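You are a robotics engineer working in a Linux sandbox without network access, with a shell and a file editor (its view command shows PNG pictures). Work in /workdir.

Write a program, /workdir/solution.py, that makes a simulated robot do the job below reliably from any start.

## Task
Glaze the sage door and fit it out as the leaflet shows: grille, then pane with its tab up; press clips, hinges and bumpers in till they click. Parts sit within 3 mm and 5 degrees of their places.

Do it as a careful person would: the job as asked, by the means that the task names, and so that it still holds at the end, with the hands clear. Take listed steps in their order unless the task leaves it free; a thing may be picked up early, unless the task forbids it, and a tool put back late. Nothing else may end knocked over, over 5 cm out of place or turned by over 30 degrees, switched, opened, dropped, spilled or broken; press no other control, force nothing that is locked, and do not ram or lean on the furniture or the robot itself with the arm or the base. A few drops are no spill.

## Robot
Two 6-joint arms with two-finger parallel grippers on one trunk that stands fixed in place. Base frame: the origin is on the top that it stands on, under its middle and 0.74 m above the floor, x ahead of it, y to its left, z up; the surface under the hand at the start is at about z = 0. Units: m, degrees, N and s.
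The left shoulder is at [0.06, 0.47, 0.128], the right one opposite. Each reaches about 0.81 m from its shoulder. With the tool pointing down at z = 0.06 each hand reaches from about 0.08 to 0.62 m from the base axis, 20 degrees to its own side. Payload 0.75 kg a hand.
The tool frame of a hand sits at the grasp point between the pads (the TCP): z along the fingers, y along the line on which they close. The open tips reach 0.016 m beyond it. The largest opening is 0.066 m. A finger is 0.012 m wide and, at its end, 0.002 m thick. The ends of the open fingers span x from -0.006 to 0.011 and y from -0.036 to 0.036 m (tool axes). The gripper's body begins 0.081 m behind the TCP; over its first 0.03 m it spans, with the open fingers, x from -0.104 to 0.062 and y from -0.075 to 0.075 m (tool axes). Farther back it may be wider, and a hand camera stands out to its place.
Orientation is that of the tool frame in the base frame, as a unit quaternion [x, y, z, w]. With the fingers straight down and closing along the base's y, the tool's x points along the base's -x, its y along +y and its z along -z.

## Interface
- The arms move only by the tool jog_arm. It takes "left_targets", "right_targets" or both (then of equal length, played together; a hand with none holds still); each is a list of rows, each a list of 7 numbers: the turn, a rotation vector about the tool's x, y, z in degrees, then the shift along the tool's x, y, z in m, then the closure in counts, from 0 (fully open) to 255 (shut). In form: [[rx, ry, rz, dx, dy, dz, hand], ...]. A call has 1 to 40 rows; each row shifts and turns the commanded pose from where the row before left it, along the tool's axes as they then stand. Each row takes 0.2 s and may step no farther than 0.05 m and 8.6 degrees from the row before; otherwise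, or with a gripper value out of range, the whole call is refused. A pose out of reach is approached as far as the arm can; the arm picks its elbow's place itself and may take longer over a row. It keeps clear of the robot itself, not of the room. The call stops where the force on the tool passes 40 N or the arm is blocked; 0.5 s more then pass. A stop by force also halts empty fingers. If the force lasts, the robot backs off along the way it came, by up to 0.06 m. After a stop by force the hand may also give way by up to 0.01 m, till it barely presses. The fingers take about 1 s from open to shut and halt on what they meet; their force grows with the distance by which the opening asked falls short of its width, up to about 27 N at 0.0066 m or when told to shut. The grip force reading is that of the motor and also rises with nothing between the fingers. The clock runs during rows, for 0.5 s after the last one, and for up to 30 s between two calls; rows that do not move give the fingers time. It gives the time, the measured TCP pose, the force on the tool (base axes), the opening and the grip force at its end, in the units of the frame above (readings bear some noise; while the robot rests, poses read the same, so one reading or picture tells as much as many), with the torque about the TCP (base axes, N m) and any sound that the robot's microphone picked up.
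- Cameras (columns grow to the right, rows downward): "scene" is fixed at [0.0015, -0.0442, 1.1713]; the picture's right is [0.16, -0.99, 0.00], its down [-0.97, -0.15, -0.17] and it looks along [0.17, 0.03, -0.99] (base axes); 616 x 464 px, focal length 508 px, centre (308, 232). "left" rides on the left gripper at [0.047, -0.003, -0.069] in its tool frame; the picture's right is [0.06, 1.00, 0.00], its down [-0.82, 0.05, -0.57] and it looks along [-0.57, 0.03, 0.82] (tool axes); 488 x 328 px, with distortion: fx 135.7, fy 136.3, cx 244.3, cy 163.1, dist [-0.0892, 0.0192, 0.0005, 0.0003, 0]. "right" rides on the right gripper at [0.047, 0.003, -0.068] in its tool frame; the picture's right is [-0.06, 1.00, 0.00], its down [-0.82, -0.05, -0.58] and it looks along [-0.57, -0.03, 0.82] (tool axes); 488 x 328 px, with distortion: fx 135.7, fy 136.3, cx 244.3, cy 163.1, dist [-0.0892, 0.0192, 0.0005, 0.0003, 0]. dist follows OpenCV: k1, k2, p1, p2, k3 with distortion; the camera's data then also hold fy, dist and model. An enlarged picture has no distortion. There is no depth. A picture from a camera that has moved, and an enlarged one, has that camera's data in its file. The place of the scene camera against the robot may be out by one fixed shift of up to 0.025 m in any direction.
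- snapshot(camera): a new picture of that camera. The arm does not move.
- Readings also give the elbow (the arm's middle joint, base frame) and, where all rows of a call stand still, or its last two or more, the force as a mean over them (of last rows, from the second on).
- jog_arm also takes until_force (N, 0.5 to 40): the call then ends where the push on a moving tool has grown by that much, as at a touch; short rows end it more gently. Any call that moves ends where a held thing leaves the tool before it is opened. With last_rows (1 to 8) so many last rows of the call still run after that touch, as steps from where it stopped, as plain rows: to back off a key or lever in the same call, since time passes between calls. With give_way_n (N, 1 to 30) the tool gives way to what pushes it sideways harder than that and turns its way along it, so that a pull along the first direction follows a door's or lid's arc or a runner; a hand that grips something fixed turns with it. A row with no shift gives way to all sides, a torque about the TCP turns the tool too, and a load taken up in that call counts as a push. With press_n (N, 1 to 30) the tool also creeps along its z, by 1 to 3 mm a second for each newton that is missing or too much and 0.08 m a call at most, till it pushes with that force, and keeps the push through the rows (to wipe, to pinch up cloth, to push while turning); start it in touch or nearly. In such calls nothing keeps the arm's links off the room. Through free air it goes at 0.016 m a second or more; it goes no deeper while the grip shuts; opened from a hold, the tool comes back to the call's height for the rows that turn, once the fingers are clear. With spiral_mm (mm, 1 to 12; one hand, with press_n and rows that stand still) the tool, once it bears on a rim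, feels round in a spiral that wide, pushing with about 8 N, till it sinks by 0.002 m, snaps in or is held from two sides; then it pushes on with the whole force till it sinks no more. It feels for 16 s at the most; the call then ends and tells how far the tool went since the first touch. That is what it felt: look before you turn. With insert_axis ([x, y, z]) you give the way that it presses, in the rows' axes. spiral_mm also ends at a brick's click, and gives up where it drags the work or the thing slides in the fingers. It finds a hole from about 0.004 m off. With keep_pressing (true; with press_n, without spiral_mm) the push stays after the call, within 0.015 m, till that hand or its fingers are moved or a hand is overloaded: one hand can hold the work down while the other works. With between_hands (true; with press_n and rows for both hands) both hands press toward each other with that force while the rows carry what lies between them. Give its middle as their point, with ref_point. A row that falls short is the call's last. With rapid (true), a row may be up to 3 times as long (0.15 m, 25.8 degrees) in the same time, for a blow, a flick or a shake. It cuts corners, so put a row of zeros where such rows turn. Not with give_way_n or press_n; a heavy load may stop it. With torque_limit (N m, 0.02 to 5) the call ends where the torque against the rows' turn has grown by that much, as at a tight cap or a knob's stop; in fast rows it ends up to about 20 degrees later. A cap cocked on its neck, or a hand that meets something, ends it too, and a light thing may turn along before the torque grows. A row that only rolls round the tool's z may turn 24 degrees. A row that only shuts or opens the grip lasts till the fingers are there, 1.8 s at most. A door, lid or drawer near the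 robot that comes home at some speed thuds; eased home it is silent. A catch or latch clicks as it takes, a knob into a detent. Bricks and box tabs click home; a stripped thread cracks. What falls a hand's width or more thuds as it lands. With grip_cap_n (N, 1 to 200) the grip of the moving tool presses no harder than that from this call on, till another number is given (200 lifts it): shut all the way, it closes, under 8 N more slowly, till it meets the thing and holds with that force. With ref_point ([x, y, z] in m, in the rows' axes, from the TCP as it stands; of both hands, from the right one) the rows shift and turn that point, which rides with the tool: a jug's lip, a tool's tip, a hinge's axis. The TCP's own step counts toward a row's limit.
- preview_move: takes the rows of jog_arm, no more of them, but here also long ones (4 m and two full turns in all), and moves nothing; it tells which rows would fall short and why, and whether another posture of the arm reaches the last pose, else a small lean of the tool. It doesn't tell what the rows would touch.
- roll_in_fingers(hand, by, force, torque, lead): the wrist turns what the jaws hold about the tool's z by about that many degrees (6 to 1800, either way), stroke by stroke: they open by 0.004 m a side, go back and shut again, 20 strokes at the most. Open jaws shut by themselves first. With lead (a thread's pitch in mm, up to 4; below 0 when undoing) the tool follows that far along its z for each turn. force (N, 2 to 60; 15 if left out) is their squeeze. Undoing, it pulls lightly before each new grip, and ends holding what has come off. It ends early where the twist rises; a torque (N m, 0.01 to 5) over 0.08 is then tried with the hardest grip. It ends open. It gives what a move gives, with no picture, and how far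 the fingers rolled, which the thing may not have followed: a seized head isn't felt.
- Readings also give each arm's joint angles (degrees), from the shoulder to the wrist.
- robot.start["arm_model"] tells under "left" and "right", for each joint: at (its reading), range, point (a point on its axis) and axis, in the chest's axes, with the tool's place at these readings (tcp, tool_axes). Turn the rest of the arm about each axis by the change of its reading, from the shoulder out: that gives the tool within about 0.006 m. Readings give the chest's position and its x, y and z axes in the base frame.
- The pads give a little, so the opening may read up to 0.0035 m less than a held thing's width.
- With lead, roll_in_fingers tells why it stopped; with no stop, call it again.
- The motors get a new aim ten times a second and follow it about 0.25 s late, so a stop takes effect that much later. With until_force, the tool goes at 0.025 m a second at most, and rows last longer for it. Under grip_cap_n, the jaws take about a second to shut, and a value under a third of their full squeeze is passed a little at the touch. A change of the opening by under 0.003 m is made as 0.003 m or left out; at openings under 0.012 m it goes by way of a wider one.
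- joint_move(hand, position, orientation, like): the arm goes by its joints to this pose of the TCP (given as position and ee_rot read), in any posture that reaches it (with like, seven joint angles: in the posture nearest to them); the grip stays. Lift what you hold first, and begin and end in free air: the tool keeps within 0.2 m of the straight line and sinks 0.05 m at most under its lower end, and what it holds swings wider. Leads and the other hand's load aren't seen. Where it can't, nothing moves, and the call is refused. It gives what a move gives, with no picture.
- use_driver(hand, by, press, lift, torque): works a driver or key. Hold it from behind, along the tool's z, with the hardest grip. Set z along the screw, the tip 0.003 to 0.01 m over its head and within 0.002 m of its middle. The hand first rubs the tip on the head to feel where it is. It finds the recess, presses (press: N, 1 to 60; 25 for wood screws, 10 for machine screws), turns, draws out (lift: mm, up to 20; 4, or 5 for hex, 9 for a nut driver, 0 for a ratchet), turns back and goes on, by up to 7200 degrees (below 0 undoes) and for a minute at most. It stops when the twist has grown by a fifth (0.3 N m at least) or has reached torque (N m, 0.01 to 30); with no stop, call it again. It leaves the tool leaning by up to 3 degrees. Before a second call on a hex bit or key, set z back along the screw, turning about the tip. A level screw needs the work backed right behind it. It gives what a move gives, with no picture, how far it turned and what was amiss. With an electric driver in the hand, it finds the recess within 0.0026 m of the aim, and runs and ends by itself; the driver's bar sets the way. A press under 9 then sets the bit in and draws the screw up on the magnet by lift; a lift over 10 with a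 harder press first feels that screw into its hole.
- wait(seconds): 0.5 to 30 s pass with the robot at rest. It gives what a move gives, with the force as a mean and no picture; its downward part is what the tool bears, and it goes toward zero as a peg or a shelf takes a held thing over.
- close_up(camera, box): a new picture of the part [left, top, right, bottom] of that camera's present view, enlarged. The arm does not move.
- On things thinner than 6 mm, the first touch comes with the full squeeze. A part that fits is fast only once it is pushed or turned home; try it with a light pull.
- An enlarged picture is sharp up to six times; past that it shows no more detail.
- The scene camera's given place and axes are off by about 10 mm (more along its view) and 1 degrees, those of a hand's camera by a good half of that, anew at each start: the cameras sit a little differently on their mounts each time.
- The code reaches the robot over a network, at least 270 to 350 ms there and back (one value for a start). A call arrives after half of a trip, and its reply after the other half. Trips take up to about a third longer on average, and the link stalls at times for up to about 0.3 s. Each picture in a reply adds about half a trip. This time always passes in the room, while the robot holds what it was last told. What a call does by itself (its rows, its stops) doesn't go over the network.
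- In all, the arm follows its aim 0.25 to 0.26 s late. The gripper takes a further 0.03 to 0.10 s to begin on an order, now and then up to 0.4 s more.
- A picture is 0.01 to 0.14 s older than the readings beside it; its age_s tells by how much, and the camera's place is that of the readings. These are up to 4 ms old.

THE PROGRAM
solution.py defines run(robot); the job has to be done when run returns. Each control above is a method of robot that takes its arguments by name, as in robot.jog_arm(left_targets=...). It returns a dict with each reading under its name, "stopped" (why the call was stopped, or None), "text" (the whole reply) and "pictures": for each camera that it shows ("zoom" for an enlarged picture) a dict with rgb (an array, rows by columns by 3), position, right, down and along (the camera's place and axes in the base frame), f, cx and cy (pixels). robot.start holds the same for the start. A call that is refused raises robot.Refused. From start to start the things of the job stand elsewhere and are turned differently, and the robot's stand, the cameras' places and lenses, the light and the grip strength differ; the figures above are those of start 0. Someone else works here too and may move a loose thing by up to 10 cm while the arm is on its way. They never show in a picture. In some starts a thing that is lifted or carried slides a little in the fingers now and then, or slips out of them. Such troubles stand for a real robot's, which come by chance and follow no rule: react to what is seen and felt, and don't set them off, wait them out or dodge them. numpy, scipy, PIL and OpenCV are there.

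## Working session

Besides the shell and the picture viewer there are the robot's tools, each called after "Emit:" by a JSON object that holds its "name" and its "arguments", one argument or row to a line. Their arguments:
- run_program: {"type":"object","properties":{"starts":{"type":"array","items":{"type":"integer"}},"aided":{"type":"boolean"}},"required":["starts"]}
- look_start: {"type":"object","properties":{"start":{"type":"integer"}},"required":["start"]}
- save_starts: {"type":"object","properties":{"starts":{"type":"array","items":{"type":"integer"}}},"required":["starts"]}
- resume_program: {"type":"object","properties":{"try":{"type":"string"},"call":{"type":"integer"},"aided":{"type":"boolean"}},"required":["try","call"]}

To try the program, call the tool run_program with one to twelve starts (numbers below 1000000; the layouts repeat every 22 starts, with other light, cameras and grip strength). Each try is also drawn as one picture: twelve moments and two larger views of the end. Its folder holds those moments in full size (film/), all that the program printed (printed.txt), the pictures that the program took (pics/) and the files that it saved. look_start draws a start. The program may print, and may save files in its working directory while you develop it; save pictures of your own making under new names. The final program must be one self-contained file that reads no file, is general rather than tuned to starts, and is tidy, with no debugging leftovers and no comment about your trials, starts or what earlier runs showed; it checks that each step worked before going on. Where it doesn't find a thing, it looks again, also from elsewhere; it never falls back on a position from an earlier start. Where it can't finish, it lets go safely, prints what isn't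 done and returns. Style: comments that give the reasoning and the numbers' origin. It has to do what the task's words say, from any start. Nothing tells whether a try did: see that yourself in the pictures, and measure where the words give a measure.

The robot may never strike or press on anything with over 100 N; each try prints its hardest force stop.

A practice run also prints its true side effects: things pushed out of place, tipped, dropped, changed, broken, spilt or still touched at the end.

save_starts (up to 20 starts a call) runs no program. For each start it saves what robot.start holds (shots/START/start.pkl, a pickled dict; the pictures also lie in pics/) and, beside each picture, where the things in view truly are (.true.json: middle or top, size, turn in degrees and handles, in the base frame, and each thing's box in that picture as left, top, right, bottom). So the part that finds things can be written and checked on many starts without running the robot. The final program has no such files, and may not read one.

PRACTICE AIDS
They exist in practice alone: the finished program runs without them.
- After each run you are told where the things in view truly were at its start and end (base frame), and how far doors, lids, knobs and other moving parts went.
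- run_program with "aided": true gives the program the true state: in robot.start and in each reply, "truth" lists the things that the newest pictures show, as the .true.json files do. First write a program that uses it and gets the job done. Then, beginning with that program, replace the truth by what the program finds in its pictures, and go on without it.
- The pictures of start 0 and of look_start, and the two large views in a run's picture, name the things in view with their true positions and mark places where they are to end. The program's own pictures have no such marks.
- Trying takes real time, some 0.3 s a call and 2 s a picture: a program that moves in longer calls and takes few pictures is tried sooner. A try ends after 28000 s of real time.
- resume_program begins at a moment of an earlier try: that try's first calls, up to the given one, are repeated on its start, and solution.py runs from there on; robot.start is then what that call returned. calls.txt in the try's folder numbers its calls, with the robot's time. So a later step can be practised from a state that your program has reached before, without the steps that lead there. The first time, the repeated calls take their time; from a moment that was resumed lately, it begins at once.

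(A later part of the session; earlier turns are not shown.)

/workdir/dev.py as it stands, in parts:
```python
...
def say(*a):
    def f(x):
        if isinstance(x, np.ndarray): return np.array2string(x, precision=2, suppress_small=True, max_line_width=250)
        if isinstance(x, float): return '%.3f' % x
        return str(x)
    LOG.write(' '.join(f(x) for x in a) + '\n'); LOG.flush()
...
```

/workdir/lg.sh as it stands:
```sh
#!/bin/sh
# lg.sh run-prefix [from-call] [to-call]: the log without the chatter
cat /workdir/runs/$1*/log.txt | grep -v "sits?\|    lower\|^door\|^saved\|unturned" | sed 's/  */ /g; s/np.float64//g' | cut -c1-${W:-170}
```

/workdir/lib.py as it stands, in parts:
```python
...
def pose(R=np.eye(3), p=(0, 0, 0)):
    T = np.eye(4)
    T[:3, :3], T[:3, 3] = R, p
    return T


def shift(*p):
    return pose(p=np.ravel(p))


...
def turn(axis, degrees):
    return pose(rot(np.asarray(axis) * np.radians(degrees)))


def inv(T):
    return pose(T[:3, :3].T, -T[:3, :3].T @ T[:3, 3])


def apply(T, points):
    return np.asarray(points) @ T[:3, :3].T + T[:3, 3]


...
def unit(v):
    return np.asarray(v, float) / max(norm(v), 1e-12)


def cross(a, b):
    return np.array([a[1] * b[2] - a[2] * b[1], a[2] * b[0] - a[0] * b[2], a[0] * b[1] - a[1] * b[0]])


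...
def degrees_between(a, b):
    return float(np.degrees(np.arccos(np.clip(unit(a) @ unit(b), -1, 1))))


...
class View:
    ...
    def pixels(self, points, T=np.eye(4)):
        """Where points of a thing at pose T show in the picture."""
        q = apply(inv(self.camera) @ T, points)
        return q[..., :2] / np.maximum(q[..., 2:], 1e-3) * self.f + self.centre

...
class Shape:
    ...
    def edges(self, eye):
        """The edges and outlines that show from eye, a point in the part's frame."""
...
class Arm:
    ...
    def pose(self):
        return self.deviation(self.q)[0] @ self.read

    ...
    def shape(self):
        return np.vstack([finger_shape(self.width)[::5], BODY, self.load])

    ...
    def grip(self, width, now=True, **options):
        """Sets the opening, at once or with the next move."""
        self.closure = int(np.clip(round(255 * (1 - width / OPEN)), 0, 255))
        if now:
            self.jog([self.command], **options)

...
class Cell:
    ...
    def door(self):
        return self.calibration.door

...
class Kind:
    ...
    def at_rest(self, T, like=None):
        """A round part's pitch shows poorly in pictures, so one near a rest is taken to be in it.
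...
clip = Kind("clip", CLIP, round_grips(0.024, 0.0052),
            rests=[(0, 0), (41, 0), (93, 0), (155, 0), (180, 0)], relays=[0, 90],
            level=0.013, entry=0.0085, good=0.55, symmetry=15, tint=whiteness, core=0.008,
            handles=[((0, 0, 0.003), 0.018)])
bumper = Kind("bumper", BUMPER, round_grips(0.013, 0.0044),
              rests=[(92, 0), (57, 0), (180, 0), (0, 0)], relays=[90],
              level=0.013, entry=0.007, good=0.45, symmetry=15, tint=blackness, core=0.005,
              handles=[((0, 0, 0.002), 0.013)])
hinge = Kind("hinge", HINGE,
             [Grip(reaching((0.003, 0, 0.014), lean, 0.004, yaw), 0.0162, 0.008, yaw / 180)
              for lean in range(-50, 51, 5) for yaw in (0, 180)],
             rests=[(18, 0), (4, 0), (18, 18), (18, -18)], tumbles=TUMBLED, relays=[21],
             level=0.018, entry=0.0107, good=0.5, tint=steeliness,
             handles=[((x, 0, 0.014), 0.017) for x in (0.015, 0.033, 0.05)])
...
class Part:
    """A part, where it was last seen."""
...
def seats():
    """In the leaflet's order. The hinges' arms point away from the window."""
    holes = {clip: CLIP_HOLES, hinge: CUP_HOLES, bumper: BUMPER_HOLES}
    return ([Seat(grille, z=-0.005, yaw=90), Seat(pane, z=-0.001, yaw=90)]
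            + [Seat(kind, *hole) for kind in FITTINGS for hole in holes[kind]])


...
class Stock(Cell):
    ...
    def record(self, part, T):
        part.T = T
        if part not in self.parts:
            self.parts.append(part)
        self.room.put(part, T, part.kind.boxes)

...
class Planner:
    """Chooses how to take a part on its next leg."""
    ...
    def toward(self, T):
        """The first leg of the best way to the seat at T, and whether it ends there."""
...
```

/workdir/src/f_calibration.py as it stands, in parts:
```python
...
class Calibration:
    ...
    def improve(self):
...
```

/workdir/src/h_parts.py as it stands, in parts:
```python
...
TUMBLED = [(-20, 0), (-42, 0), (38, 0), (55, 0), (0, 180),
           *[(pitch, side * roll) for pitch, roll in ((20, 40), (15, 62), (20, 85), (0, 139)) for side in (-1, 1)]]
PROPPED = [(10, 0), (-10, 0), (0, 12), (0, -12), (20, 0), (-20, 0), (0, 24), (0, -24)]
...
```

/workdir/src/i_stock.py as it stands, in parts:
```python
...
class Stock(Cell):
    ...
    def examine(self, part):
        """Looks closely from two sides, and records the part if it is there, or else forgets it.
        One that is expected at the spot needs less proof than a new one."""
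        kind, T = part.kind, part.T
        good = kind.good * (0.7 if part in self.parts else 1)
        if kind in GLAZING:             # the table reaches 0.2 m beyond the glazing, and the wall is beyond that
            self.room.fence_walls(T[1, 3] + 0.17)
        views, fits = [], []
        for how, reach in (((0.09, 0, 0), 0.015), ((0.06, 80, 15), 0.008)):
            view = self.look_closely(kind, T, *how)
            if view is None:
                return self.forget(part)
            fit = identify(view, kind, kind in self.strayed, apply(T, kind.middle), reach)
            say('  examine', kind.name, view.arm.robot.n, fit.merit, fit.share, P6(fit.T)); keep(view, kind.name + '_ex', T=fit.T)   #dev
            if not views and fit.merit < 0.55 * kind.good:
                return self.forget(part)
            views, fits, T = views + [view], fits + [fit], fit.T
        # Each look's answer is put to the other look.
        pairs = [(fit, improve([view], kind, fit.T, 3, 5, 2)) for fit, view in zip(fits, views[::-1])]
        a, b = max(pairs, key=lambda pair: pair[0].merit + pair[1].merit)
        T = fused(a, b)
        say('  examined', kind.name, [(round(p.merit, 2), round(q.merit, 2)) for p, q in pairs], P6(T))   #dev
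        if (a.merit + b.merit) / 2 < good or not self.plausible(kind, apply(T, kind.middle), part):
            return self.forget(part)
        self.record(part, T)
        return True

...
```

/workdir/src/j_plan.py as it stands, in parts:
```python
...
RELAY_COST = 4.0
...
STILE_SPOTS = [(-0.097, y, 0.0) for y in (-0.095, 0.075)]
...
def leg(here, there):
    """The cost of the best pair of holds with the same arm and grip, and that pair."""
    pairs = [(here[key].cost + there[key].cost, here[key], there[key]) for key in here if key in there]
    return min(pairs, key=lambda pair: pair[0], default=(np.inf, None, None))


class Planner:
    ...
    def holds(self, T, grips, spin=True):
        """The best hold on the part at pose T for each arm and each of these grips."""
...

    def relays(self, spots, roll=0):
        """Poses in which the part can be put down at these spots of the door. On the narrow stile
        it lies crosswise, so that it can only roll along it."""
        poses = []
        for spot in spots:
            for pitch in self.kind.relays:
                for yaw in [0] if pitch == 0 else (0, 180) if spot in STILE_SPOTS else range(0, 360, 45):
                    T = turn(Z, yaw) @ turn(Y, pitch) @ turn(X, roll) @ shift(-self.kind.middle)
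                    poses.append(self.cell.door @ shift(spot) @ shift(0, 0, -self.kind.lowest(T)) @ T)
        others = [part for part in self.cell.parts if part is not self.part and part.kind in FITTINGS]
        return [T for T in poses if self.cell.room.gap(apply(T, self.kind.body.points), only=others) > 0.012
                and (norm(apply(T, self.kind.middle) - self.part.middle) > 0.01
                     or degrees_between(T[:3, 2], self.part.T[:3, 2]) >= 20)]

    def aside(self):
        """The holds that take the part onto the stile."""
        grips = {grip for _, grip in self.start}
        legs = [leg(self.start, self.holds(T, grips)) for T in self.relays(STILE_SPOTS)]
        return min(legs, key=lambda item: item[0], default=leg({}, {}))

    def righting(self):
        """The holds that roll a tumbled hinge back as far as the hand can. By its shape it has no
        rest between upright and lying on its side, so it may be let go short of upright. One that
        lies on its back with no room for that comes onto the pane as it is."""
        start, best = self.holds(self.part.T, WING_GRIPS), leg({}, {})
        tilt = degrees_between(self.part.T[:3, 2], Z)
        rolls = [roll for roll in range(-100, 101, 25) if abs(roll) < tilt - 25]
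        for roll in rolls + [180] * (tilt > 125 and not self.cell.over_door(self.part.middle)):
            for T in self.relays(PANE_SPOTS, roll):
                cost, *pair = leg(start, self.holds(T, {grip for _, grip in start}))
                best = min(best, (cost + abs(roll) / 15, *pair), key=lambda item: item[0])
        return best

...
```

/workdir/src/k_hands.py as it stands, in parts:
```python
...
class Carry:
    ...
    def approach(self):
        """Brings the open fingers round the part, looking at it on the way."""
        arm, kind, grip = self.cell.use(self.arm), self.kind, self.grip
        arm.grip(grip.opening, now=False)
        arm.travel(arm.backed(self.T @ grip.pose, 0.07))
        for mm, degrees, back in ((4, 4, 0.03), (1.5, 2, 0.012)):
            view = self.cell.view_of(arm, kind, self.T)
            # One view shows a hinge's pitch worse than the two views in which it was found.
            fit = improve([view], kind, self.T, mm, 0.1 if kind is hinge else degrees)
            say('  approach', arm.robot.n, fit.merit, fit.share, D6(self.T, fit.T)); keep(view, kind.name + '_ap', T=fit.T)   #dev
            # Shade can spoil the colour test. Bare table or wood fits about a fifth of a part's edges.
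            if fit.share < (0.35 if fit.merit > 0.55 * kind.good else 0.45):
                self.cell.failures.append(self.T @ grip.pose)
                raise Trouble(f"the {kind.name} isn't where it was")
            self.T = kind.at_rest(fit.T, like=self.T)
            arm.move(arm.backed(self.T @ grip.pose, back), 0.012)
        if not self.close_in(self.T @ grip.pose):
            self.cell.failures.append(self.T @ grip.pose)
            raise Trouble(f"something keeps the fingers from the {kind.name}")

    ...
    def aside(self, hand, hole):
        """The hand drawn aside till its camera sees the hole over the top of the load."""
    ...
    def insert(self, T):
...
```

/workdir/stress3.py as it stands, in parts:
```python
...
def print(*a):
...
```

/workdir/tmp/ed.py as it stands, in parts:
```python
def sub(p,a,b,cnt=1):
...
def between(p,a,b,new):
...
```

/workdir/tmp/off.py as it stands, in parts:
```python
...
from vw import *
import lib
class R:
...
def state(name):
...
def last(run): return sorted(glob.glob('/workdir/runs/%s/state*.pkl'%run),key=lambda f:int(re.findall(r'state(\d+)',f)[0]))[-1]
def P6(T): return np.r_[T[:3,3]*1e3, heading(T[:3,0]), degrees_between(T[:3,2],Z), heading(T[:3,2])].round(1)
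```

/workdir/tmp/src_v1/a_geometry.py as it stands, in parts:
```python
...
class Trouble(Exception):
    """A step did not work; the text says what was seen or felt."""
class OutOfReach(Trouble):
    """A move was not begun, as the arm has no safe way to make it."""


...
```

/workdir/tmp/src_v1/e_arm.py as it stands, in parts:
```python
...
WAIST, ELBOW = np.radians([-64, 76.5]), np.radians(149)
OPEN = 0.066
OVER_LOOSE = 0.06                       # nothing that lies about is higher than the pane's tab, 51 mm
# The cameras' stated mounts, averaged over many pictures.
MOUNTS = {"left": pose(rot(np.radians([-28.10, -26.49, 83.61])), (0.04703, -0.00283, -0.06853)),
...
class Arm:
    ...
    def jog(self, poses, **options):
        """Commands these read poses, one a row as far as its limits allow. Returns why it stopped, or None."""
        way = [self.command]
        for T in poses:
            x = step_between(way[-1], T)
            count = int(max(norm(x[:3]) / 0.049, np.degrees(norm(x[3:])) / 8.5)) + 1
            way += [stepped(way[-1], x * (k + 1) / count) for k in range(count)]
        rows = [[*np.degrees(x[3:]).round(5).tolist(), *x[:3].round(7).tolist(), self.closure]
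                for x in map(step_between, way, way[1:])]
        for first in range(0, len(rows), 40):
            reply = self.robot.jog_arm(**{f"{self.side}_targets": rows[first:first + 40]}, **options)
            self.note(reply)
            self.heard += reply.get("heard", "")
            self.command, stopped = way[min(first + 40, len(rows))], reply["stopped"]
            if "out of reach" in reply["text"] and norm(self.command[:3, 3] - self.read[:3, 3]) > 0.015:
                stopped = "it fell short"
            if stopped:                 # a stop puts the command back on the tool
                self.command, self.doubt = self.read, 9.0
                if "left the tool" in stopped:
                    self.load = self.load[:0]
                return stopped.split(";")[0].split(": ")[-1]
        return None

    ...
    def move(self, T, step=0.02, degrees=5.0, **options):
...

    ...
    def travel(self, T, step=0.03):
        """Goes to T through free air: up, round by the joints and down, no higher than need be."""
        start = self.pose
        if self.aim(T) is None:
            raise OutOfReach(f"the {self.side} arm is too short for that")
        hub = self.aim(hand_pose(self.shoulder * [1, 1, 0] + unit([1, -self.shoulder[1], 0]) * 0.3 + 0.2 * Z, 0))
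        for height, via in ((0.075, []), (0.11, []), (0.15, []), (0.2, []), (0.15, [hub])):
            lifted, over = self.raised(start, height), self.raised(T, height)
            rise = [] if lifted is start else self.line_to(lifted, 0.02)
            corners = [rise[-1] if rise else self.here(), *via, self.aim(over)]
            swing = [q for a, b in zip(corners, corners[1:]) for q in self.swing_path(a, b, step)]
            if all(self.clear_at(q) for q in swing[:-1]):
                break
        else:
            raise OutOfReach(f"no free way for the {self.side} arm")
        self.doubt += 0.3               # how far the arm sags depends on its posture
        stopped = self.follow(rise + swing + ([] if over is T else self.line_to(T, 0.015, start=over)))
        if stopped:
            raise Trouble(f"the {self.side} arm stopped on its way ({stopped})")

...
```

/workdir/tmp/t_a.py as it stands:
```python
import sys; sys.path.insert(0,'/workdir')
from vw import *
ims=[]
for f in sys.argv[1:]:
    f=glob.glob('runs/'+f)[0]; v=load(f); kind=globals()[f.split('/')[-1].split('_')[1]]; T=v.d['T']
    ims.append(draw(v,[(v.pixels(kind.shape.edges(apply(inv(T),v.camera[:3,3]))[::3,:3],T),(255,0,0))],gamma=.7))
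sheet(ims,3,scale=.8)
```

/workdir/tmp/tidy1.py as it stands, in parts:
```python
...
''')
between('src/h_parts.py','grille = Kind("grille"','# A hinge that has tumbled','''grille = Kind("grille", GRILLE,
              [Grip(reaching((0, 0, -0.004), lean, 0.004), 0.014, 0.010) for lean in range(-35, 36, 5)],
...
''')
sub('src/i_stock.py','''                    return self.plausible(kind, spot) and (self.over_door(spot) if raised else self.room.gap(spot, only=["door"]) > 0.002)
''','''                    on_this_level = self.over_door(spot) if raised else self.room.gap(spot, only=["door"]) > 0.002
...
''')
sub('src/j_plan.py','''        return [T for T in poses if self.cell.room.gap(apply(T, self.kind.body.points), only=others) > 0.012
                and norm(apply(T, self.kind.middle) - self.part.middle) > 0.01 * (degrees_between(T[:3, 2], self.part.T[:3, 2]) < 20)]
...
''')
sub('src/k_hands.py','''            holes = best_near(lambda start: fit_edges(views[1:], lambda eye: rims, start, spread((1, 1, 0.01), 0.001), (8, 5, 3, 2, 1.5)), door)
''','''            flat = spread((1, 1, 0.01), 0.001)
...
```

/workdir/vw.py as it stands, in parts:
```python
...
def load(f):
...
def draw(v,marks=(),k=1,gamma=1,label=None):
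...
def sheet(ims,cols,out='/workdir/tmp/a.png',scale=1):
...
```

```bash
cd /workdir && python3 - <<'E'
import sys; sys.path.insert(0,'tmp')
from ed import *
sub('src/k_hands.py','''            self.T = kind.at_rest(fit.T, like=self.T)
''','''            # Nor does it show a small part's distance as well, which is rarely 1.5 mm out.
            sight = unit(view.camera[:3, 3] - fit.T[:3, 3])
            nearer = (fit.T[:3, 3] - self.T[:3, 3]) @ sight * kind.round
            self.T = kind.at_rest(shift(sight * (np.clip(nearer, -0.0008, 0.0008) - nearer)) @ fit.T, like=self.T)
''')
sub('src/k_hands.py','''            # One view shows a hinge's pitch worse than the two views in which it was found.
''','''            # One view shows a hinge's pitch worse than the two views in which it was found.
''')
E
python3 build.py dev.py; cd tmp; cat > t182b.py <<'E'
from off import *
import time
c=state(last('043_start182'))
def tryit(T):
    p=Part(bumper,T); c.parts=[]; c.record(p,T); out=[]
    for pts in ([.002],[.0065],[-.004]):
        bumper.handles=[((0,0,z),.013) for z in pts]
        P=Planner(c,p); r=P.aside()
        out.append((round(r[0],1),)+((round(degrees_between((r[1].T@r[1].grip.pose)[:3,2],-Z)),r[1].grip.width) if r[1] else ()))
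    del c.room.boxes[p]
    return out
print(tryit(shift(.3603,-.1193,.0176)@turn(Z,79)@turn(Y,54)))
for y in (-.113,-.116,-.119,-.122):
  for h,pi,z in ((90,92,.0185),(0,92,.0185),(-90,92,.0185),(90,57,.0175),(-90,57,.0175)):
    print(y,h,pi,tryit(shift(.3603,y,z)@turn(Z,h)@turn(Y,pi)))
E
time python3 t182b.py
```

```text
[(inf,), (inf,), (inf,)]
-0.113 90 92 [(np.float64(0.1), 7, 0.013), (np.float64(0.1), 7, 0.013), (np.float64(0.1), 7, 0.013)]
-0.113 0 92 [(np.float64(4.3), 20, 0), (np.float64(4.3), 20, 0), (np.float64(4.3), 20, 0)]
-0.113 -90 92 [(np.float64(3.1), 38, 0.013), (np.float64(3.1), 38, 0.013), (np.float64(3.1), 38, 0.013)]
-0.113 90 57 [(np.float64(1.1), 7, 0.013), (np.float64(1.1), 7, 0.013), (np.float64(1.1), 7, 0.013)]
-0.113 -90 57 [(np.float64(2.5), 38, 0.013), (np.float64(2.5), 38, 0.013), (np.float64(2.5), 38, 0.013)]
-0.116 90 92 [(np.float64(0.4), 17, 0.013), (np.float64(0.4), 17, 0.013), (np.float64(0.4), 17, 0.013)]
-0.116 0 92 [(np.float64(6.3), 20, 0), (np.float64(6.2), 20, 0), (np.float64(6.3), 20, 0)]
-0.116 -90 92 [(np.float64(8.2), 13, 0.0044), (np.float64(8.2), 13, 0.0044), (np.float64(4.4), 10, 0)]
-0.116 90 57 [(np.float64(4.0), 22, 0.013), (np.float64(4.0), 22, 0.013), (np.float64(4.0), 22, 0.013)]
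-0.116 -90 57 [(np.float64(8.1), 50, 0), (inf,), (inf,)]
-0.119 90 92 [(np.float64(1.2), 27, 0.013), (np.float64(1.2), 27, 0.013), (np.float64(1.2), 27, 0.013)]
-0.119 0 92 [(inf,), (inf,), (inf,)]
-0.119 -90 92 [(np.float64(9.5), 28, 0.0044), (np.float64(9.5), 28, 0.0044), (np.float64(5.5), 20, 0)]
-0.119 90 57 [(inf,), (inf,), (inf,)]
-0.119 -90 57 [(inf,), (inf,), (inf,)]
-0.122 90 92 [(np.float64(3.1), 37, 0.013), (np.float64(3.1), 37, 0.013), (np.float64(3.1), 37, 0.013)]
-0.122 0 92 [(inf,), (inf,), (inf,)]
-0.122 -90 92 [(np.float64(12.4), 43, 0.0044), (np.float64(12.4), 43, 0.0044), (np.float64(12.4), 43, 0.0044)]
-0.122 90 57 [(inf,), (inf,), (inf,)]
-0.122 -90 57 [(inf,), (inf,), (inf,)]
real	1m13.999s
user	1m14.079s
sys	0m0.008s
```

```bash
cd /workdir; for r in 180 181 184 161 159; do echo == $r; W=150 ./lg.sh 043_start$r | grep "LEG\|TROUBLE\|examined\|SEAT\|DROP\|drop" | tail -n 200 | awk '{k=$1$2$3; if (k!=p) print; p=k}' | tail -n 14; done
```

```text
== 180
LEG bumper left 893 costs 2.752 0.202 [119.9 62.3 7. 172.2 92. 172.2] tilts [18, 18] w 0.013 to [319. 69.7 55.6 -90. 92. -90. ] False
DROPPED 907 [0.2999, 0.0695, 0.0838] None
TROUBLE 907 the left arm stopped on its way (the held thing left the tool)
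TROUBLE 989 the right arm stopped on its way (it fell short)
TROUBLE 1070 the right arm stopped on its way (it fell short)
TROUBLE 1151 the right arm stopped on its way (it fell short)
TROUBLE 1232 the right arm stopped on its way (it fell short)
TROUBLE 1313 the right arm stopped on its way (it fell short)
TROUBLE 1394 the right arm stopped on its way (it fell short)
 examined bumper [((0.29), (-0.19)), ((0.06), (-0.01))] [388.2 55.1 55.6 -14.3 6.1 132.3]
TROUBLE 1479 the right arm stopped on its way (it fell short)
 examined bumper [((0.28), (-0.15)), ((0.07), (0.04))] [383.8 53.8 52. 15.3 54.6 15.8]
TROUBLE 1564 the right arm stopped on its way (it fell short)
 if Spy.drop is None or len(rows) < 6: return call(**k)
== 181
 examined bumper [((0.81), (0.61)), ((0.61), (0.79))] [ 207.7 -51.7 21.7 -178.3 176.8 83.1]
TROUBLE 687 no hand can take a bumper as it lies
 examined bumper [((0.81), (0.52)), ((0.6), (0.6))] [ 207.6 -51.7 22.1 -176.6 176.8 82.9]
TROUBLE 691 no hand can take a bumper as it lies
 examined bumper [((0.81), (0.53)), ((0.68), (0.6))] [207.5 -51.5 20.9 179.9 178.3 89.2]
TROUBLE 695 no hand can take a bumper as it lies
 examined bumper [((0.83), (0.62)), ((0.62), (0.59))] [ 207.8 -51.4 20.8 -178.6 178.2 90.7]
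TROUBLE 699 no hand can take a bumper as it lies
 examined bumper [((0.81), (0.67)), ((0.68), (0.8))] [207.4 -51.7 21.4 177.6 176.6 71.9]
TROUBLE 703 no hand can take a bumper as it lies
 examined bumper [((0.79), (0.56)), ((0.59), (0.02))] [ 207.5 -51.5 20.9 -179.5 178.1 87.2]
TROUBLE 707 no hand can take a bumper as it lies
 examined bumper [((0.79), (0.55)), ((0.67), (0.58))] [207.5 -51.4 21.1 179.3 178. 91.2]
TROUBLE 711 no hand can take a bumper as it lies
== 184
TROUBLE 1215 something keeps the fingers from the bumper
 examined bumper [((0.71), (0.64)), ((0.67), (0.69))] [ 149. -404.2 6.3 149.9 91.8 -9.3]
LEG bumper right 1221 costs 162.796 5.262 [ 149. -404.2 6.3 170.7 92. -9.3] tilts [30, 30] w 0 to [ 367.7 -176.3 55.6 135.5 92. -44.5] False
TROUBLE 1243 something keeps the fingers from the bumper
 examined bumper [((0.67), (0.66)), ((0.66), (0.65))] [ 149.1 -404.1 6.5 86.6 91. -9.4]
LEG bumper right 1249 costs 174.980 5.240 [ 149.1 -404.1 6.6 170.6 92. -9.4] tilts [30, 30] w 0 to [ 367.7 -176.3 55.6 135.5 92. -44.5] False
TROUBLE 1257 something keeps the fingers from the bumper
 examined bumper [((0.68), (0.65)), ((0.67), (0.68))] [ 148.9 -404.2 6.4 -173.2 90.9 -9.1]
LEG bumper right 1263 costs 186.932 5.288 [ 148.9 -404.2 6.5 170.9 92. -9.1] tilts [30, 30] w 0 to [ 367.7 -176.3 55.6 135.5 92. -44.5] False
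TROUBLE 1271 something keeps the fingers from the bumper
 examined bumper [((0.7), (0.66)), ((0.66), (0.68))] [ 149. -404.1 6.4 104.2 91.4 -9.1]
LEG bumper right 1277 costs 198.706 5.291 [ 149. -404.1 6.5 170.9 92. -9.1] tilts [30, 30] w 0 to [ 367.7 -176.3 55.6 135.5 92. -44.5] False
TROUBLE 1301 something keeps the fingers from the bumper
 examined bumper [((0.66), (0.67)), ((0.67), (0.67))] [ 149.2 -403.9 6.3 120.4 91.2 -9.3]
== 161
 examined hinge [(0.38, 0.24), (0.56, 0.28)] [211.7 -28. 8.5 -94.9 72.7 178.9]
 examined hinge [(0.34, 0.16), (0.29, 0.13)] [332.3 43.2 53.2 1.2 15.7 164. ]
 examined hinge [(0.42, 0.2), (0.33, 0.2)] [ 195.4 -324.1 14.3 89.4 5.5 136.4]
 examined hinge [(0.48, 0.39), (0.4, 0.46)] [ 327. 31.1 55.9 -177.8 19.8 122. ]
 examined hinge [(0.38, 0.32), (0.39, 0.24)] [ 468.2 -90.3 15.9 -179.8 9. -95.5]
 examined hinge [(0.33, 0.14), (0.34, 0.22)] [465.5 276.7 5.8 174.8 42.5 103.9]
 examined hinge [(0.32, 0.17), (0.23, 0.16)] [ 343.6 42.3 50.1 1. 20.4 -176.1]
 examined hinge [(0.4, 0.21), (0.32, 0.21)] [ 194.4 -203.9 7.6 89.8 13.8 95.3]
 examined hinge [(0.3, 0.17), (0.23, 0.13)] [335.3 42.3 36.7 2.3 10.5 171. ]
 examined hinge [(0.29, 0.19), (0.4, 0.27)] [ 437.7 -323.3 -1.6 91. 16.4 -77.6]
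 examined hinge [(0.4, 0.12), (0.37, 0.23)] [ 331.7 40.3 31.6 -179.4 12.9 163.3]
 examined hinge [(0.62, 0.26), (0.38, 0.49)] [457.5 -8. 21. -84.9 74.5 2.9]
 examined hinge [(0.28, 0.11), (0.26, 0.18)] [197.3 274.6 3.9 -90. 18.8 177. ]
 if Spy.drop is None or len(rows) < 6: return call(**k)
== 159
LEG bumper left 915 costs 1.000 1.440 [321.8 332.9 9.4 45. 180. 0. ] tilts [40, 48] w 0.013 to [299.3 170.9 55.6 -90.2 92. -90.2] False
TROUBLE 922 something keeps the fingers from the bumper
 examined bumper [((0.75), (0.76)), ((0.77), (0.75))] [ 322. 333. 9.1 -179.3 179.5 45.8]
LEG bumper right 928 costs 1.301 1.440 [ 194.7 -412.9 9.2 -15. 180. 0. ] tilts [40, 48] w 0.013 to [298.8 17.2 55.6 89.8 92. 89.8] False
DROPPED 942 [0.2765, -0.3116, 0.1059] None
TROUBLE 942 the right arm stopped on its way (the held thing left the tool)
 examined bumper [((0.84), (0.7)), ((0.74), (0.71))] [ 347.4 -460.5 9.3 -176.4 178.6 59.5]
LEG bumper right 954 costs 1.000 1.440 [ 347.4 -460.4 9.3 -30. 180. 0. ] tilts [40, 48] w 0.013 to [298.8 17.2 55.6 89.8 92. 89.8] False
 examined bumper [((0.75), (0.73)), ((0.74), (0.75))] [298.2 17.7 55.6 -68.3 91.7 89. ]
LEG bumper left 977 costs 1.103 1.562 [298.2 17.7 55.6 89. 92. 89. ] tilts [42, 50] w 0.013 to [231.5 242.3 50. 30. 0. 0. ] True
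SEAT bumper [-103. -148.]
LEG bumper left 1007 costs 0.952 2.741 [322. 333. 9.1 165. 180. 0. ] tilts [30, 58] w 0.013 to [369.3 170.7 55.6 89.8 92. -90.2] False
 examined bumper [((0.82), (0.87)), ((0.87), (0.81))] [369.3 170.7 55.3 53.2 91.7 -90.3]
LEG bumper left 1031 costs 1.022 1.891 [369.3 170.7 55.3 89.7 92. -90.3] tilts [37, 55] w 0.013 to [ 230.6 -53.7 50. -135. 0. 0. ] True
```

```bash
cd /workdir; W=150 ./lg.sh 043_start180 | sed -n '/DROPPED 907/,/TROUBLE 989/p' | cut -c1-130 | head -50; grep -n "^98[6-9] " runs/043_start180/mycalls.txt | cut -c1-600; echo; W=150 ./lg.sh 043_start161 | grep -n "LEG hinge\|TROUBLE\|DROPPED" | tail -8
```

```text
DROPPED 907 [0.2999, 0.0695, 0.0838] None
TROUBLE 907 the left arm stopped on its way (the held thing left the tool)
scan 911 [0.3 0.07 0.02] []
scan 913 [0.28 0.12 0.01] []
scan 916 [ 0.28 -0.06 0.01] []
scan 919 [0.46 0.12 0.01] []
scan 922 [ 0.46 -0.06 0.01] []
scan 925 [0.1 0.12 0.01] []
scan 928 [ 0.1 -0.06 0.01] []
scan 931 [0.28 0.3 0.01] []
scan 933 [0.46 0.3 0.01] []
scan 936 [ 0.28 -0.24 0.01] []
scan 939 [0.1 0.3 0.01] []
scan 942 [ 0.46 -0.24 0.01] []
scan 944 [ 0.1 -0.24 0.01] []
scan 947 [0.28 0.48 0.01] []
scan 949 [0.46 0.48 0.01] []
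scan 951 [0.1 0.48 0.01] []
scan 953 [0.3 0.07 0.02] [('bumper', (0.3), 396, 55, 58)]
scan 955 [0.28 0.12 0.01] []
scan 958 [ 0.28 -0.06 0.01] []
scan 961 [0.46 0.12 0.01] [('bumper', (0.32), 340, 193, 56)]
scan 964 [ 0.46 -0.06 0.01] []
scan 967 [0.1 0.12 0.01] []
scan 970 [ 0.1 -0.06 0.01] []
scan 973 [0.28 0.3 0.01] []
scan 975 [0.46 0.3 0.01] []
scan 978 [ 0.28 -0.24 0.01] []
scan 981 [0.1 0.3 0.01] []
scan 984 [ 0.46 -0.24 0.01] []
scan 986 [ 0.1 -0.24 0.01] [('bumper', (0.58), 23, -362, 11)]
 examine bumper 988 0.610 0.824 [ 21.8 -358.3 6.6 53.4 91.7 -76.7]
TROUBLE 989 the right arm stopped on its way (it fell short)
986:986 close_up {'camera': 'right', 'box': [157, 21, 330, 137]} 
987:987 jog_arm {'right_targets': 27} t=2441.9 p=[0.0802, -0.3337, 0.1085] F=[-0.2, -0.5, 0.0] w=0.0249 g=0.1 stop=None {"right joints allow a turn about the tool's z of": [140.0, -200.0]}
988:988 close_up {'camera': 'right', 'box': [196, 49, 293, 114]} 
989:989 jog_arm {'right_targets': 30} t=2447.2 p=[0.0616, -0.3421, 0.0982] F=[-0.4, 0.0, 0.2] w=0.0249 g=0.1 stop=None {'right hand out of reach, approached as far as the arm can': "row 17 (row 17: the arm would meet the robot's body; short by 0.001 m and 7.0 degrees)", "right joints allow a turn about the tool's z of": [70.0, 0.0]}

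280:LEG hinge left 573 costs 2.925 3.338 [ 165.4 -93.7 23.7 -17.4 137.8 -107.1] tilts [42, 21] w 0 to [301.2 1.5 93.7 90.4 159. -89.6] False
290:LEG hinge right 597 costs 0.180 6.247 [293.2 9. 71.6 87. 178.9 90.6] tilts [10, 71] w 0 to [ 322.1 14.6 82.5 -179.6 99.3 86.7] False
299:LEG hinge left 621 costs 1.068 1.107 [ 327.2 32.1 56.6 -178.4 15.9 135.2] tilts [18, 25] w 0.016 to [433.8 -2.6 50. 0.4 0. 0. ] True
301:TROUBLE 624 the hinge isn't where it was
308:TROUBLE 634 no hand can take a hinge as it lies
353:TROUBLE 718 no hand can take a hinge as it lies
508:LEG hinge right 1009 costs 1.942 5.478 [378. -72.1 20.2 8.6 58.7 92.1] tilts [11, 62] w 0 to [277.5 20.4 65.3 0.4 21. 0.4] False
514:TROUBLE 1021 something keeps the fingers from the hinge
```

```bash
cd /workdir; W=150 ./lg.sh 043_start161 | sed -n 288,312p; ls runs/043_start161 | grep "v6[0-3]" | tr '\n' ' '; python3 tmp/t_a.py '043_start161/v594*' '043_start161/v597*' '043_start161/v619*' '043_start161/v621*' '043_start161/v624*' '043_start161/v63*_ex*'
```

```text
 examine hinge 597 0.533 0.627 [293.1 9.5 72.7 87.3 179.1 116.9]
 examined hinge [(0.64, 0.53), (0.53, 0.62)] [293.2 9. 71.6 87. 178.9 90.6]
LEG hinge right 597 costs 0.180 6.247 [293.2 9. 71.6 87. 178.9 90.6] tilts [10, 71] w 0 to [ 322.1 14.6 82.5 -179.6 99.3 86.7] False
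 approach 600 0.583 0.686 [ 0.42 -0.44 -0.76 0.19 -0.09 0.13]
 approach 602 0.595 0.700 [ 0.52 -0.12 0.3 0.01 -0.12 0.07]
 round it 608 [ 0.73 -0.37 -1.12 0.25 0.05 -0.16] [-2.5 -4.5 -1.3]
 gripped 609 18.000 [ 0.89 -0.49 -1.36 0.36 0.05 -0.17]
 put 615 [-0.86 -0.55 0.97 -0.45 -0.8 1.49]
 examine hinge 619 0.476 0.476 [ 327.2 32.3 55.9 -178. 14.6 132.9]
 examine hinge 621 0.369 0.434 [316.5 23.8 59.4 178.1 84.1 90. ]
 examined hinge [(0.48, 0.41), (0.37, 0.33)] [ 327.2 32.1 56.6 -178.4 15.9 135.2]
LEG hinge left 621 costs 1.068 1.107 [ 327.2 32.1 56.6 -178.4 15.9 135.2] tilts [18, 25] w 0.016 to [433.8 -2.6 50. 0.4 0. 0. ] True
 approach 624 0.226 0.226 [-2.38 2.82 1.79 -0.03 -0.02 -0.02]
TROUBLE 624 the hinge isn't where it was
 examine hinge 628 0.419 0.419 [318.3 32.2 33.7 177.9 13. -21.5]
 examine hinge 630 0.473 0.473 [ 343.1 40.7 40.3 -179.8 14. -152.7]
 examined hinge [(0.42, 0.28), (0.47, 0.26)] [ 341.9 39.2 40. 179.7 17. -140.3]
 examine hinge 632 0.429 0.429 [329.8 23.5 33.5 179.3 21.2 140.3]
 examine hinge 634 0.482 0.567 [324.3 26.6 49.4 177.8 83.3 90.9]
 examined hinge [(0.43, 0.21), (0.48, 0.19)] [323.2 25.7 50. 177.2 84.2 90. ]
TROUBLE 634 no hand can take a hinge as it lies
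scan 636 [0.32 0.04 0.02] [('hinge', (0.48), 324, 12, 63), ('hinge', (0.48), 324, 12, 63)]
scan 638 [0.28 0.12 0.01] [('hinge', (0.46), 267, 31, 35), ('hinge', (0.32), 376, 45, 60), ('hinge', (0.4), 213, 116, 22), ('hinge', (0.37), 213, -21,
scan 641 [ 0.28 -0.06 0.01] [('hinge', (0.67), 323, 17, 82), ('hinge', (0.4), 285, 12, 47), ('hinge', (0.39), 213, 67, 24), ('hinge', (0.42), 388, -74
 examine hinge 643 0.466 0.466 [ 326.8 31.1 59.1 -179.3 16.8 140.5]
v600_hinge_ap.pkl v602_hinge_ap.pkl v619_hinge_ex.pkl v621_hinge_ex.pkl v624_hinge_ap.pkl v628_hinge_ex.pkl v630_hinge_ex.pkl v632_hinge_ex.pkl v634_hinge_ex.pkl v636_scan.pkl v638_scan.pkl Traceback (most recent call last):
  File "/workdir/tmp/t_a.py", line 5, in <module>
    f=glob.glob('runs/'+f)[0]; v=load(f); kind=globals()[f.split('/')[-1].split('_')[1]]; T=v.d['T']
      ~~~~~~~~~~~~~~~~~~~~^^^
IndexError: list index out of range
```

```bash
cd /workdir; python3 tmp/t_a.py '043_start161/v600*' '043_start161/v619*' '043_start161/v621*' '043_start161/v624*' '043_start161/v628*' '043_start161/v634*'; sed -n '/^def search(/,/^def refine/p' src/cb_find.py; sed -n '/^HINGE/,/^$/p' src/ca_shapes.py
```

```text
def search(view, kind, spot, reach, attitudes):
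    """Slides the part's edges and colour, in each attitude, over the level of spot.
    Returns the best score and pose."""
    eye = view.camera[:3, 3]
    cell = max(kind.radius / (16 if kind.round else 24), 1.2 * norm(eye - spot) / view.f)
    size = int(1.3 * kind.radius / cell) + 2
    half = [round(reach / cell + size) * cell] * 2
    flat, seen, grid = view.top_view(view.rgb, spot, half, cell)
    tint = view.top_view(kind.tint(view), spot, half, cell)[0] / 100 - 0.5 if kind.tint else 0 * seen
    image = (np.dstack([edge_directions(flat, 1.2), tint]) * seen[..., None]).astype(np.float32)

    def cells(points, T):
        rays = apply(T, points) - eye
        return (eye - spot + rays * (spot[2] - eye[2]) / rays[:, 2:])[:, :2] / cell + size
    found = []
    for attitude in attitudes:
        T = shift(spot) @ attitude @ shift(-kind.middle)
        edges = kind.shape.edges(apply(inv(T), eye))
        at = cells(edges[:, :3], T)
        angle = 2 * np.arctan2(*(cells(edges[:, :3] + 1e-4 * edges[:, 3:], T) - at).T[::-1])
        pattern = np.zeros((2 * size + 1, 2 * size + 1, 3), np.float32)
        for corners in kind.shape.corners if kind.tint else []:
            hull = cv2.convexHull(cells(corners, T)[:, ::-1].round().astype(np.int32))
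            cv2.fillConvexPoly(pattern, hull, (0, 0, 0.4))
        i, j = np.clip(at.round().astype(int), 0, 2 * size).T
        pattern[i, j, :2] = -np.c_[np.cos(angle), np.sin(angle)]
        score = cv2.matchTemplate(image, pattern, cv2.TM_CCORR) / norm(pattern)
        i, j = np.unravel_index(score.argmax(), score.shape)
        found.append((float(score[i, j]), shift(grid[i + size, j + size] - spot) @ T))
    return max(found, key=lambda item: item[0])


def peaks(score, grid, least, apart):
    """The places where a score is highest, best first."""
    found = []
    while score.max() > least:
        found.append(grid[np.unravel_index(score.argmax(), score.shape)])
        score = np.where(np.linalg.norm(grid - found[-1], axis=-1) < apart, 0, score)
    return found


def patches(view, kind, centre, half, cell=0.0015):
    """The middles of the patches of this kind's colour and size, on the level of centre."""
    flat, seen, grid = view.top_view(np.dstack([kind.tint(view) / 100, view.bars]), centre, (half, half), cell)
    tint, seen = flat[..., 0], seen * (flat[..., 1] == 0).astype(float)
    core = kind.core / cell
    x = np.arange(-int(3 * core), int(3 * core) + 1)
    far = np.hypot(*np.meshgrid(x, x)) / core
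    discs = [disc / disc.sum() for disc in (far < 1, (far > 2.2) & (far < 3))]
    inner, outer = (cv2.filter2D(tint * seen, -1, disc) / np.maximum(cv2.filter2D(seen, -1, disc), 0.5)
                    for disc in discs)
    return peaks(inner - 1.5 * outer, grid, 0.4, 2.2 * kind.core)


def refine(views, kind, T, mm, degrees, expected=None):
HINGE = Shape(box((-4.5, 64.5), (-8.1, 8.1), (8, 23.6), 1.3), rod(17.5, (-10.7, 0.5)),
              box((-6.5, 6), (-6, 6), (-5, 12.8), 1.2),
              *[box((-18.5, -0.5), (y - 9, y + 9), (0, 1.2), 0.3) for y in (-24, 24)],
              *[rod(3.9, (-10, 0), (1, 0), (-9.5, y)) for y in (-24, 24)],
              marks=np.vstack([ring((x, 0, 0.0241), 0.0039, 14) for x in (0.024, 0.050)]
                              + [ring((-0.0095, y, 0.0018), 0.0036, 12) for y in (-0.024, 0.024)]
                              + [ring((0, 0, 0.0005), 0.0157, 40)]))
# The door's frame as four bars, each with a lip under the rebate: ranges of x, y and z.
FRAME = [(x, y, z) for (a, b), z in ((REBATE_HALF, (-REBATE_DEEP, 0)), (WINDOW_HALF, (-DOOR_THICK, -REBATE_DEEP)))
         for c, d in [DOOR_HALF]
         for x, y in (((a, c), (-d, d)), ((-c, -a), (-d, d)), ((-c, c), (b, d)), ((-c, c), (-d, -b)))]
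SLAB = (np.multiply(DOOR_HALF[0], (-1, 1)), np.multiply(DOOR_HALF[1], (-1, 1)), (-DOOR_THICK, 0))
# The jig's four blocks, which stop the door at the middle of its sides.
STOPS = [(x, y, (JIG_TOP - DOOR_TOP, -0.008)) for (a, b), along in [(DOOR_HALF, (-0.05, 0.05))] for x, y in
         (((a, a + 0.018), along), ((-a - 0.018, -a), along), (along, (b, b + 0.018)), (along, (-b - 0.018, -b)))]
```

View /workdir/tmp/a.png

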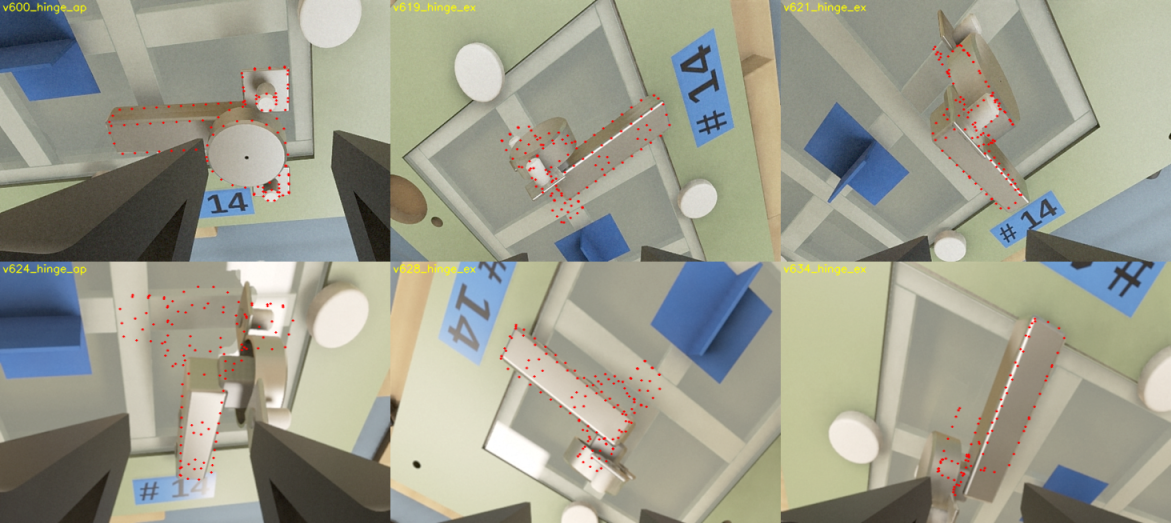

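```bash
cd /workdir/tmp; cat > t161.py <<'E'
from off import *
def fromP6(p):
    z=np.array([np.sin(np.radians(p[4]))*np.cos(np.radians(p[5])),np.sin(np.radians(p[4]))*np.sin(np.radians(p[5])),np.cos(np.radians(p[4]))])
    h=np.array([np.cos(np.radians(p[3])),np.sin(np.radians(p[3])),0]); x=unit(h-Z*(h@z)/z[2]); return pose(np.c_[x,cross(z,x),z],np.array(p[:3])/1e3)
T=fromP6([322.1,14.6,82.5,-179.6,99.3,86.7]); print(T.round(2))
ims=[]
for n in (619,621,628,634,643):
    v=load(glob.glob('/workdir/runs/043_start161/v%d*'%n)[0])
    for mm,deg in ((4,6),(6,9)):
        f=improve([v],hinge,T,mm,deg); print(n,mm,round(f.merit,2),P6(f.T))
    ims.append(draw(v,[(v.pixels(hinge.shape.edges(apply(inv(f.T),v.camera[:3,3]))[::3,:3],f.T),(255,0,0))],gamma=.7))
sheet(ims,3,scale=.8)
E
python3 t161.py; grep -n "OutOfReach" ../src/*.py | cut -c1-140
```

```text
[[-0.93 -0.36  0.06  0.32]
 [-0.01  0.17  0.99  0.01]
 [-0.37  0.92 -0.16  0.08]
 [ 0.    0.    0.    1.  ]]
619 4 0.62 [323.   17.3  80.3 179.8  97.2  87.7]
619 6 0.6 [322.9  17.1  81.5 179.3  96.8  87. ]
621 4 0.55 [323.4  17.1  81.8 179.6  96.2  87.6]
621 6 0.56 [323.4  17.1  81.8 179.6  96.2  87.6]
628 4 0.53 [322.8  16.4  79.8 178.8  99.5  86.1]
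628 6 0.48 [324.4  14.7  71.4 176.9  99.1  86.1]
634 4 0.59 [323.1  17.4  80.5 179.7  98.2  87.4]
634 6 0.59 [323.   17.3  80.7 179.7  98.2  87.3]
643 4 0.66 [322.7  17.2  80.7 179.6  96.8  87.5]
643 6 0.54 [322.7  17.1  80.8 179.6  95.9  87.7]
../src/a_geometry.py:31:class OutOfReach(Trouble):
../src/e_arm.py:182:            raise OutOfReach(f"the {self.side} arm is too short for that")
../src/e_arm.py:201:            raise OutOfReach(f"the {self.side} arm can't reach along that line")
../src/e_arm.py:238:        raise OutOfReach(f"the {self.side} arm can't rise there")
../src/e_arm.py:252:            raise OutOfReach(f"the {self.side} arm is too short for that")
../src/e_arm.py:262:            raise OutOfReach(f"no free way for the {self.side} arm")
../src/g_cell.py:69:                with contextlib.suppress(OutOfReach):
../src/l_job.py:62:            raise OutOfReach(f"no arm can press on the {part.kind.name}")
```

```bash
cd /workdir && python3 - <<'E'
import sys; sys.path.insert(0,'tmp')
from ed import *
sub('src/j_plan.py','    def relays(self, spots, roll=0):','    def relays(self, spots, roll=0, pitches=None):')
sub('src/j_plan.py','for pitch in self.kind.relays:','for pitch in pitches or self.kind.relays:')
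between('src/j_plan.py','    def aside(self):','    def righting','''    def aside(self):
        """The holds that take the part onto the stile, if need be tilted as it lies."""
        grips, best = {grip for _, grip in self.start}, leg({}, {})
        as_it_lies = degrees_between(self.kind.at_rest(self.part.T)[:3, 2], Z)
        for pitches, extra in ((None, 0), ([as_it_lies], RELAY_COST)):
            for T in self.relays(STILE_SPOTS, pitches=pitches):
                cost, *pair = leg(self.start, self.holds(T, grips))
                best = min(best, (cost + extra, *pair), key=lambda item: item[0])
        return best

''')
sub('src/i_stock.py','''            say('  examine', kind.name''','''            if kind in self.strayed:    # one that has fallen may lie in none of the listed ways
                fit = max(fit, improve([view], kind, T, 4, 6), key=lambda fit: fit.merit)
            say('  examine', kind.name''')
sub('src/h_parts.py','''           *[(pitch, side * roll) for pitch, roll in ((20, 40), (15, 62), (20, 85), (0, 139)) for side in (-1, 1)]]''',
'''           *[(pitch, side * roll) for pitch, roll in ((20, 40), (15, 62), (20, 82), (22, 97), (0, 139))
             for side in (-1, 1)]]''')
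sub('src/e_arm.py','''            raise Trouble(f"the {self.side} arm stopped on its way ({stopped})")''','''            problem = OutOfReach if stopped == FELL_SHORT else Trouble
            raise problem(f"the {self.side} arm stopped on its way ({stopped})")''')
sub('src/e_arm.py','stopped = "it fell short"','stopped = FELL_SHORT')
sub('src/e_arm.py','OPEN = 0.066\n','OPEN = 0.066\nFELL_SHORT = "it fell short"\n')
sub('src/a_geometry.py','"""A move was not begun, as the arm has no safe way to make it."""','"""The arm has no safe way to make a move."""')
E
python3 build.py dev.py; cd tmp; sed -i 's/for pts in (\[.002\],\[.0065\],\[-.004\])/for pts in ([.002],)/' t182b.py; python3 t182b.py; sed -n '/^def run/,$p' ../expr.py; cat ../stress3.py ../stress.py
```

```text
[(inf,)]
-0.113 90 92 [(np.float64(0.1), 7, 0.013)]
-0.113 0 92 [(np.float64(4.3), 20, 0)]
-0.113 -90 92 [(np.float64(3.1), 38, 0.013)]
-0.113 90 57 [(np.float64(1.1), 7, 0.013)]
-0.113 -90 57 [(np.float64(2.5), 38, 0.013)]
-0.116 90 92 [(np.float64(0.4), 17, 0.013)]
-0.116 0 92 [(np.float64(6.3), 20, 0)]
-0.116 -90 92 [(np.float64(8.2), 13, 0.0044)]
-0.116 90 57 [(np.float64(4.0), 22, 0.013)]
-0.116 -90 57 [(np.float64(8.1), 50, 0)]
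-0.119 90 92 [(np.float64(1.2), 27, 0.013)]
-0.119 0 92 [(inf,)]
-0.119 -90 92 [(np.float64(9.5), 28, 0.0044)]
-0.119 90 57 [(np.float64(7.1), 37, 0.013)]
-0.119 -90 57 [(inf,)]
-0.122 90 92 [(np.float64(3.1), 37, 0.013)]
-0.122 0 92 [(inf,)]
-0.122 -90 92 [(np.float64(12.4), 43, 0.0044)]
-0.122 90 57 [(inf,)]
-0.122 -90 57 [(inf,)]
def run(robot):
    robot = Spy(robot); t0 = time.process_time()
    job = load_state(robot, RESUME) if RESUME else Job(robot)
    try:
        job.work()
    except Exception:
        say(traceback.format_exc()); print(traceback.format_exc()[-300:])
    try:
        for arm in job.arms: job.park(arm)
    except Exception:
        say(traceback.format_exc())
    left = [seat.kind.name for seat in job.seats if not seat.part]
    print("Not in place: " + ", ".join(left) if left else "All parts are in place.", robot.n, 'calls', round(time.process_time() - t0), 's cpu')
# ---- many dropped clips and bumpers
DROPS.update(grille=0, pane=0, hinge=1, clip=3, bumper=4)
def _pick3(s):
    _pick(s); r = s.arm.robot; r.cap = 4200
    if not hasattr(Spy, 'rng'): Spy.rng = random.Random(int(abs(r.start['right_position'][0]) * 1e4))
    if DROPS[s.kind.name] and Spy.rng.random() < (.7 if s.kind is bumper else .5):
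        DROPS[s.kind.name] -= 1; Spy.drop = Spy.rng.random()
Carry.pick = _pick3
_persist = Job.persist
def _persist3(s, what, step, *a, until=None):
    try: return _persist(s, what, step, *a, until=until)
    except DeadEnd as e:
        if not what.startswith('fitting'): raise
        seat = a[0]; say('GIVEN UP', seat.kind.name, e); print('GIVEN UP', seat.kind.name, e); save_state(s)
        free = [p for p in s.parts if p.kind is seat.kind and not p.seat]
        if s.missing(seat.kind):
            p = Part(seat.kind, shift(2, 2, 0)); s.record(p, p.T)
        else: p = free[0]
        seat.part, p.seat = p, seat
Job.persist = _persist3
_print = print
def print(*a):
    if not str(a[0]).startswith('Trying'): _print(*a)
# ---- forced drops, to practise the recovery
import random
DROPS = dict(grille=2, pane=2, hinge=4, clip=1, bumper=1)
_pick = Carry.pick
def _pick2(s):
    _pick(s); r = s.arm.robot
    if not hasattr(Spy, 'rng'): Spy.rng = random.Random(int(abs(r.start['right_position'][0]) * 1e4))
    if DROPS[s.kind.name] and (s.kind not in (clip, bumper) or Spy.rng.random() < .3):
        DROPS[s.kind.name] -= 1; Spy.drop = Spy.rng.random()
Carry.pick = _pick2
Spy.drop = None
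_get = Spy.__getattr__
def _get2(s, name):
    call = _get(s, name)
    if name != 'jog_arm': return call
    def jog(**k):
        key = next(a for a in k if a.endswith('targets')); rows = k[key]
        if Spy.drop is None or len(rows) < 6: return call(**k)
        n = int(1 + Spy.drop * (len(rows) - 4)); Spy.drop = None
        w = s.last[key.replace('targets', 'width')]; opened = int(255 * (1 - (w + .012) / OPEN))
        rows = rows[:n] + [r[:6] + [opened] for r in rows[n:n + 2]] + [[0] * 6 + [opened]] * 3
        call(**{key: rows[:40]}); r = call(**{key: [[0] * 6 + [255]]})
        say('DROPPED', s.n, r[key.replace('targets', 'position')], r.get('heard'))
        r['stopped'] = 'stopped in row 1 (x hand): the held thing left the tool; forced'
        return r
    return jog
Spy.__getattr__ = _get2
```

```bash
cd /workdir/tmp; cat > tfar.py <<'E'
from off import *
c=state(last('043_start178'))
print(P6(c.door),[ (P6(inv(b[0]))[:3],b[1]) for b in c.room.boxes['leaflet']])
seat=c.seats[-1]
for x,y in ((.67,-.25),(.69,-.25),(.64,-.3),(.62,-.4),(.66,-.45),(.7,-.45),(.65,.35)):
  for h in (0,90):
    p=Part(bumper,shift(x,y,.0065)@turn(Z,h)@turn(Y,92)); c.record(p,p.T)
    r=Planner(c,p).toward(c.door@seat.T); print(x,y,h,round(r[0],1)); c.parts.remove(p); del c.room.boxes[p]
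E
time python3 tfar.py
```

```text
[335.4  -2.5  50.    0.4   0.    0. ] [(array([657. ,  77.3, 107. ]), array([0.05, 0.23, 0.16]))]
0.67 -0.25 0 8.0
0.67 -0.25 90 10.6
0.69 -0.25 0 8.9
0.69 -0.25 90 11.0
0.64 -0.3 0 7.0
0.64 -0.3 90 9.9
0.62 -0.4 0 6.7
0.62 -0.4 90 6.7
0.66 -0.45 0 7.3
0.66 -0.45 90 9.9
0.7 -0.45 0 8.5
0.7 -0.45 90 11.0
0.65 0.35 0 12.1
0.65 0.35 90 9.2
real	2m11.728s
user	2m11.752s
sys	0m0.031s
```

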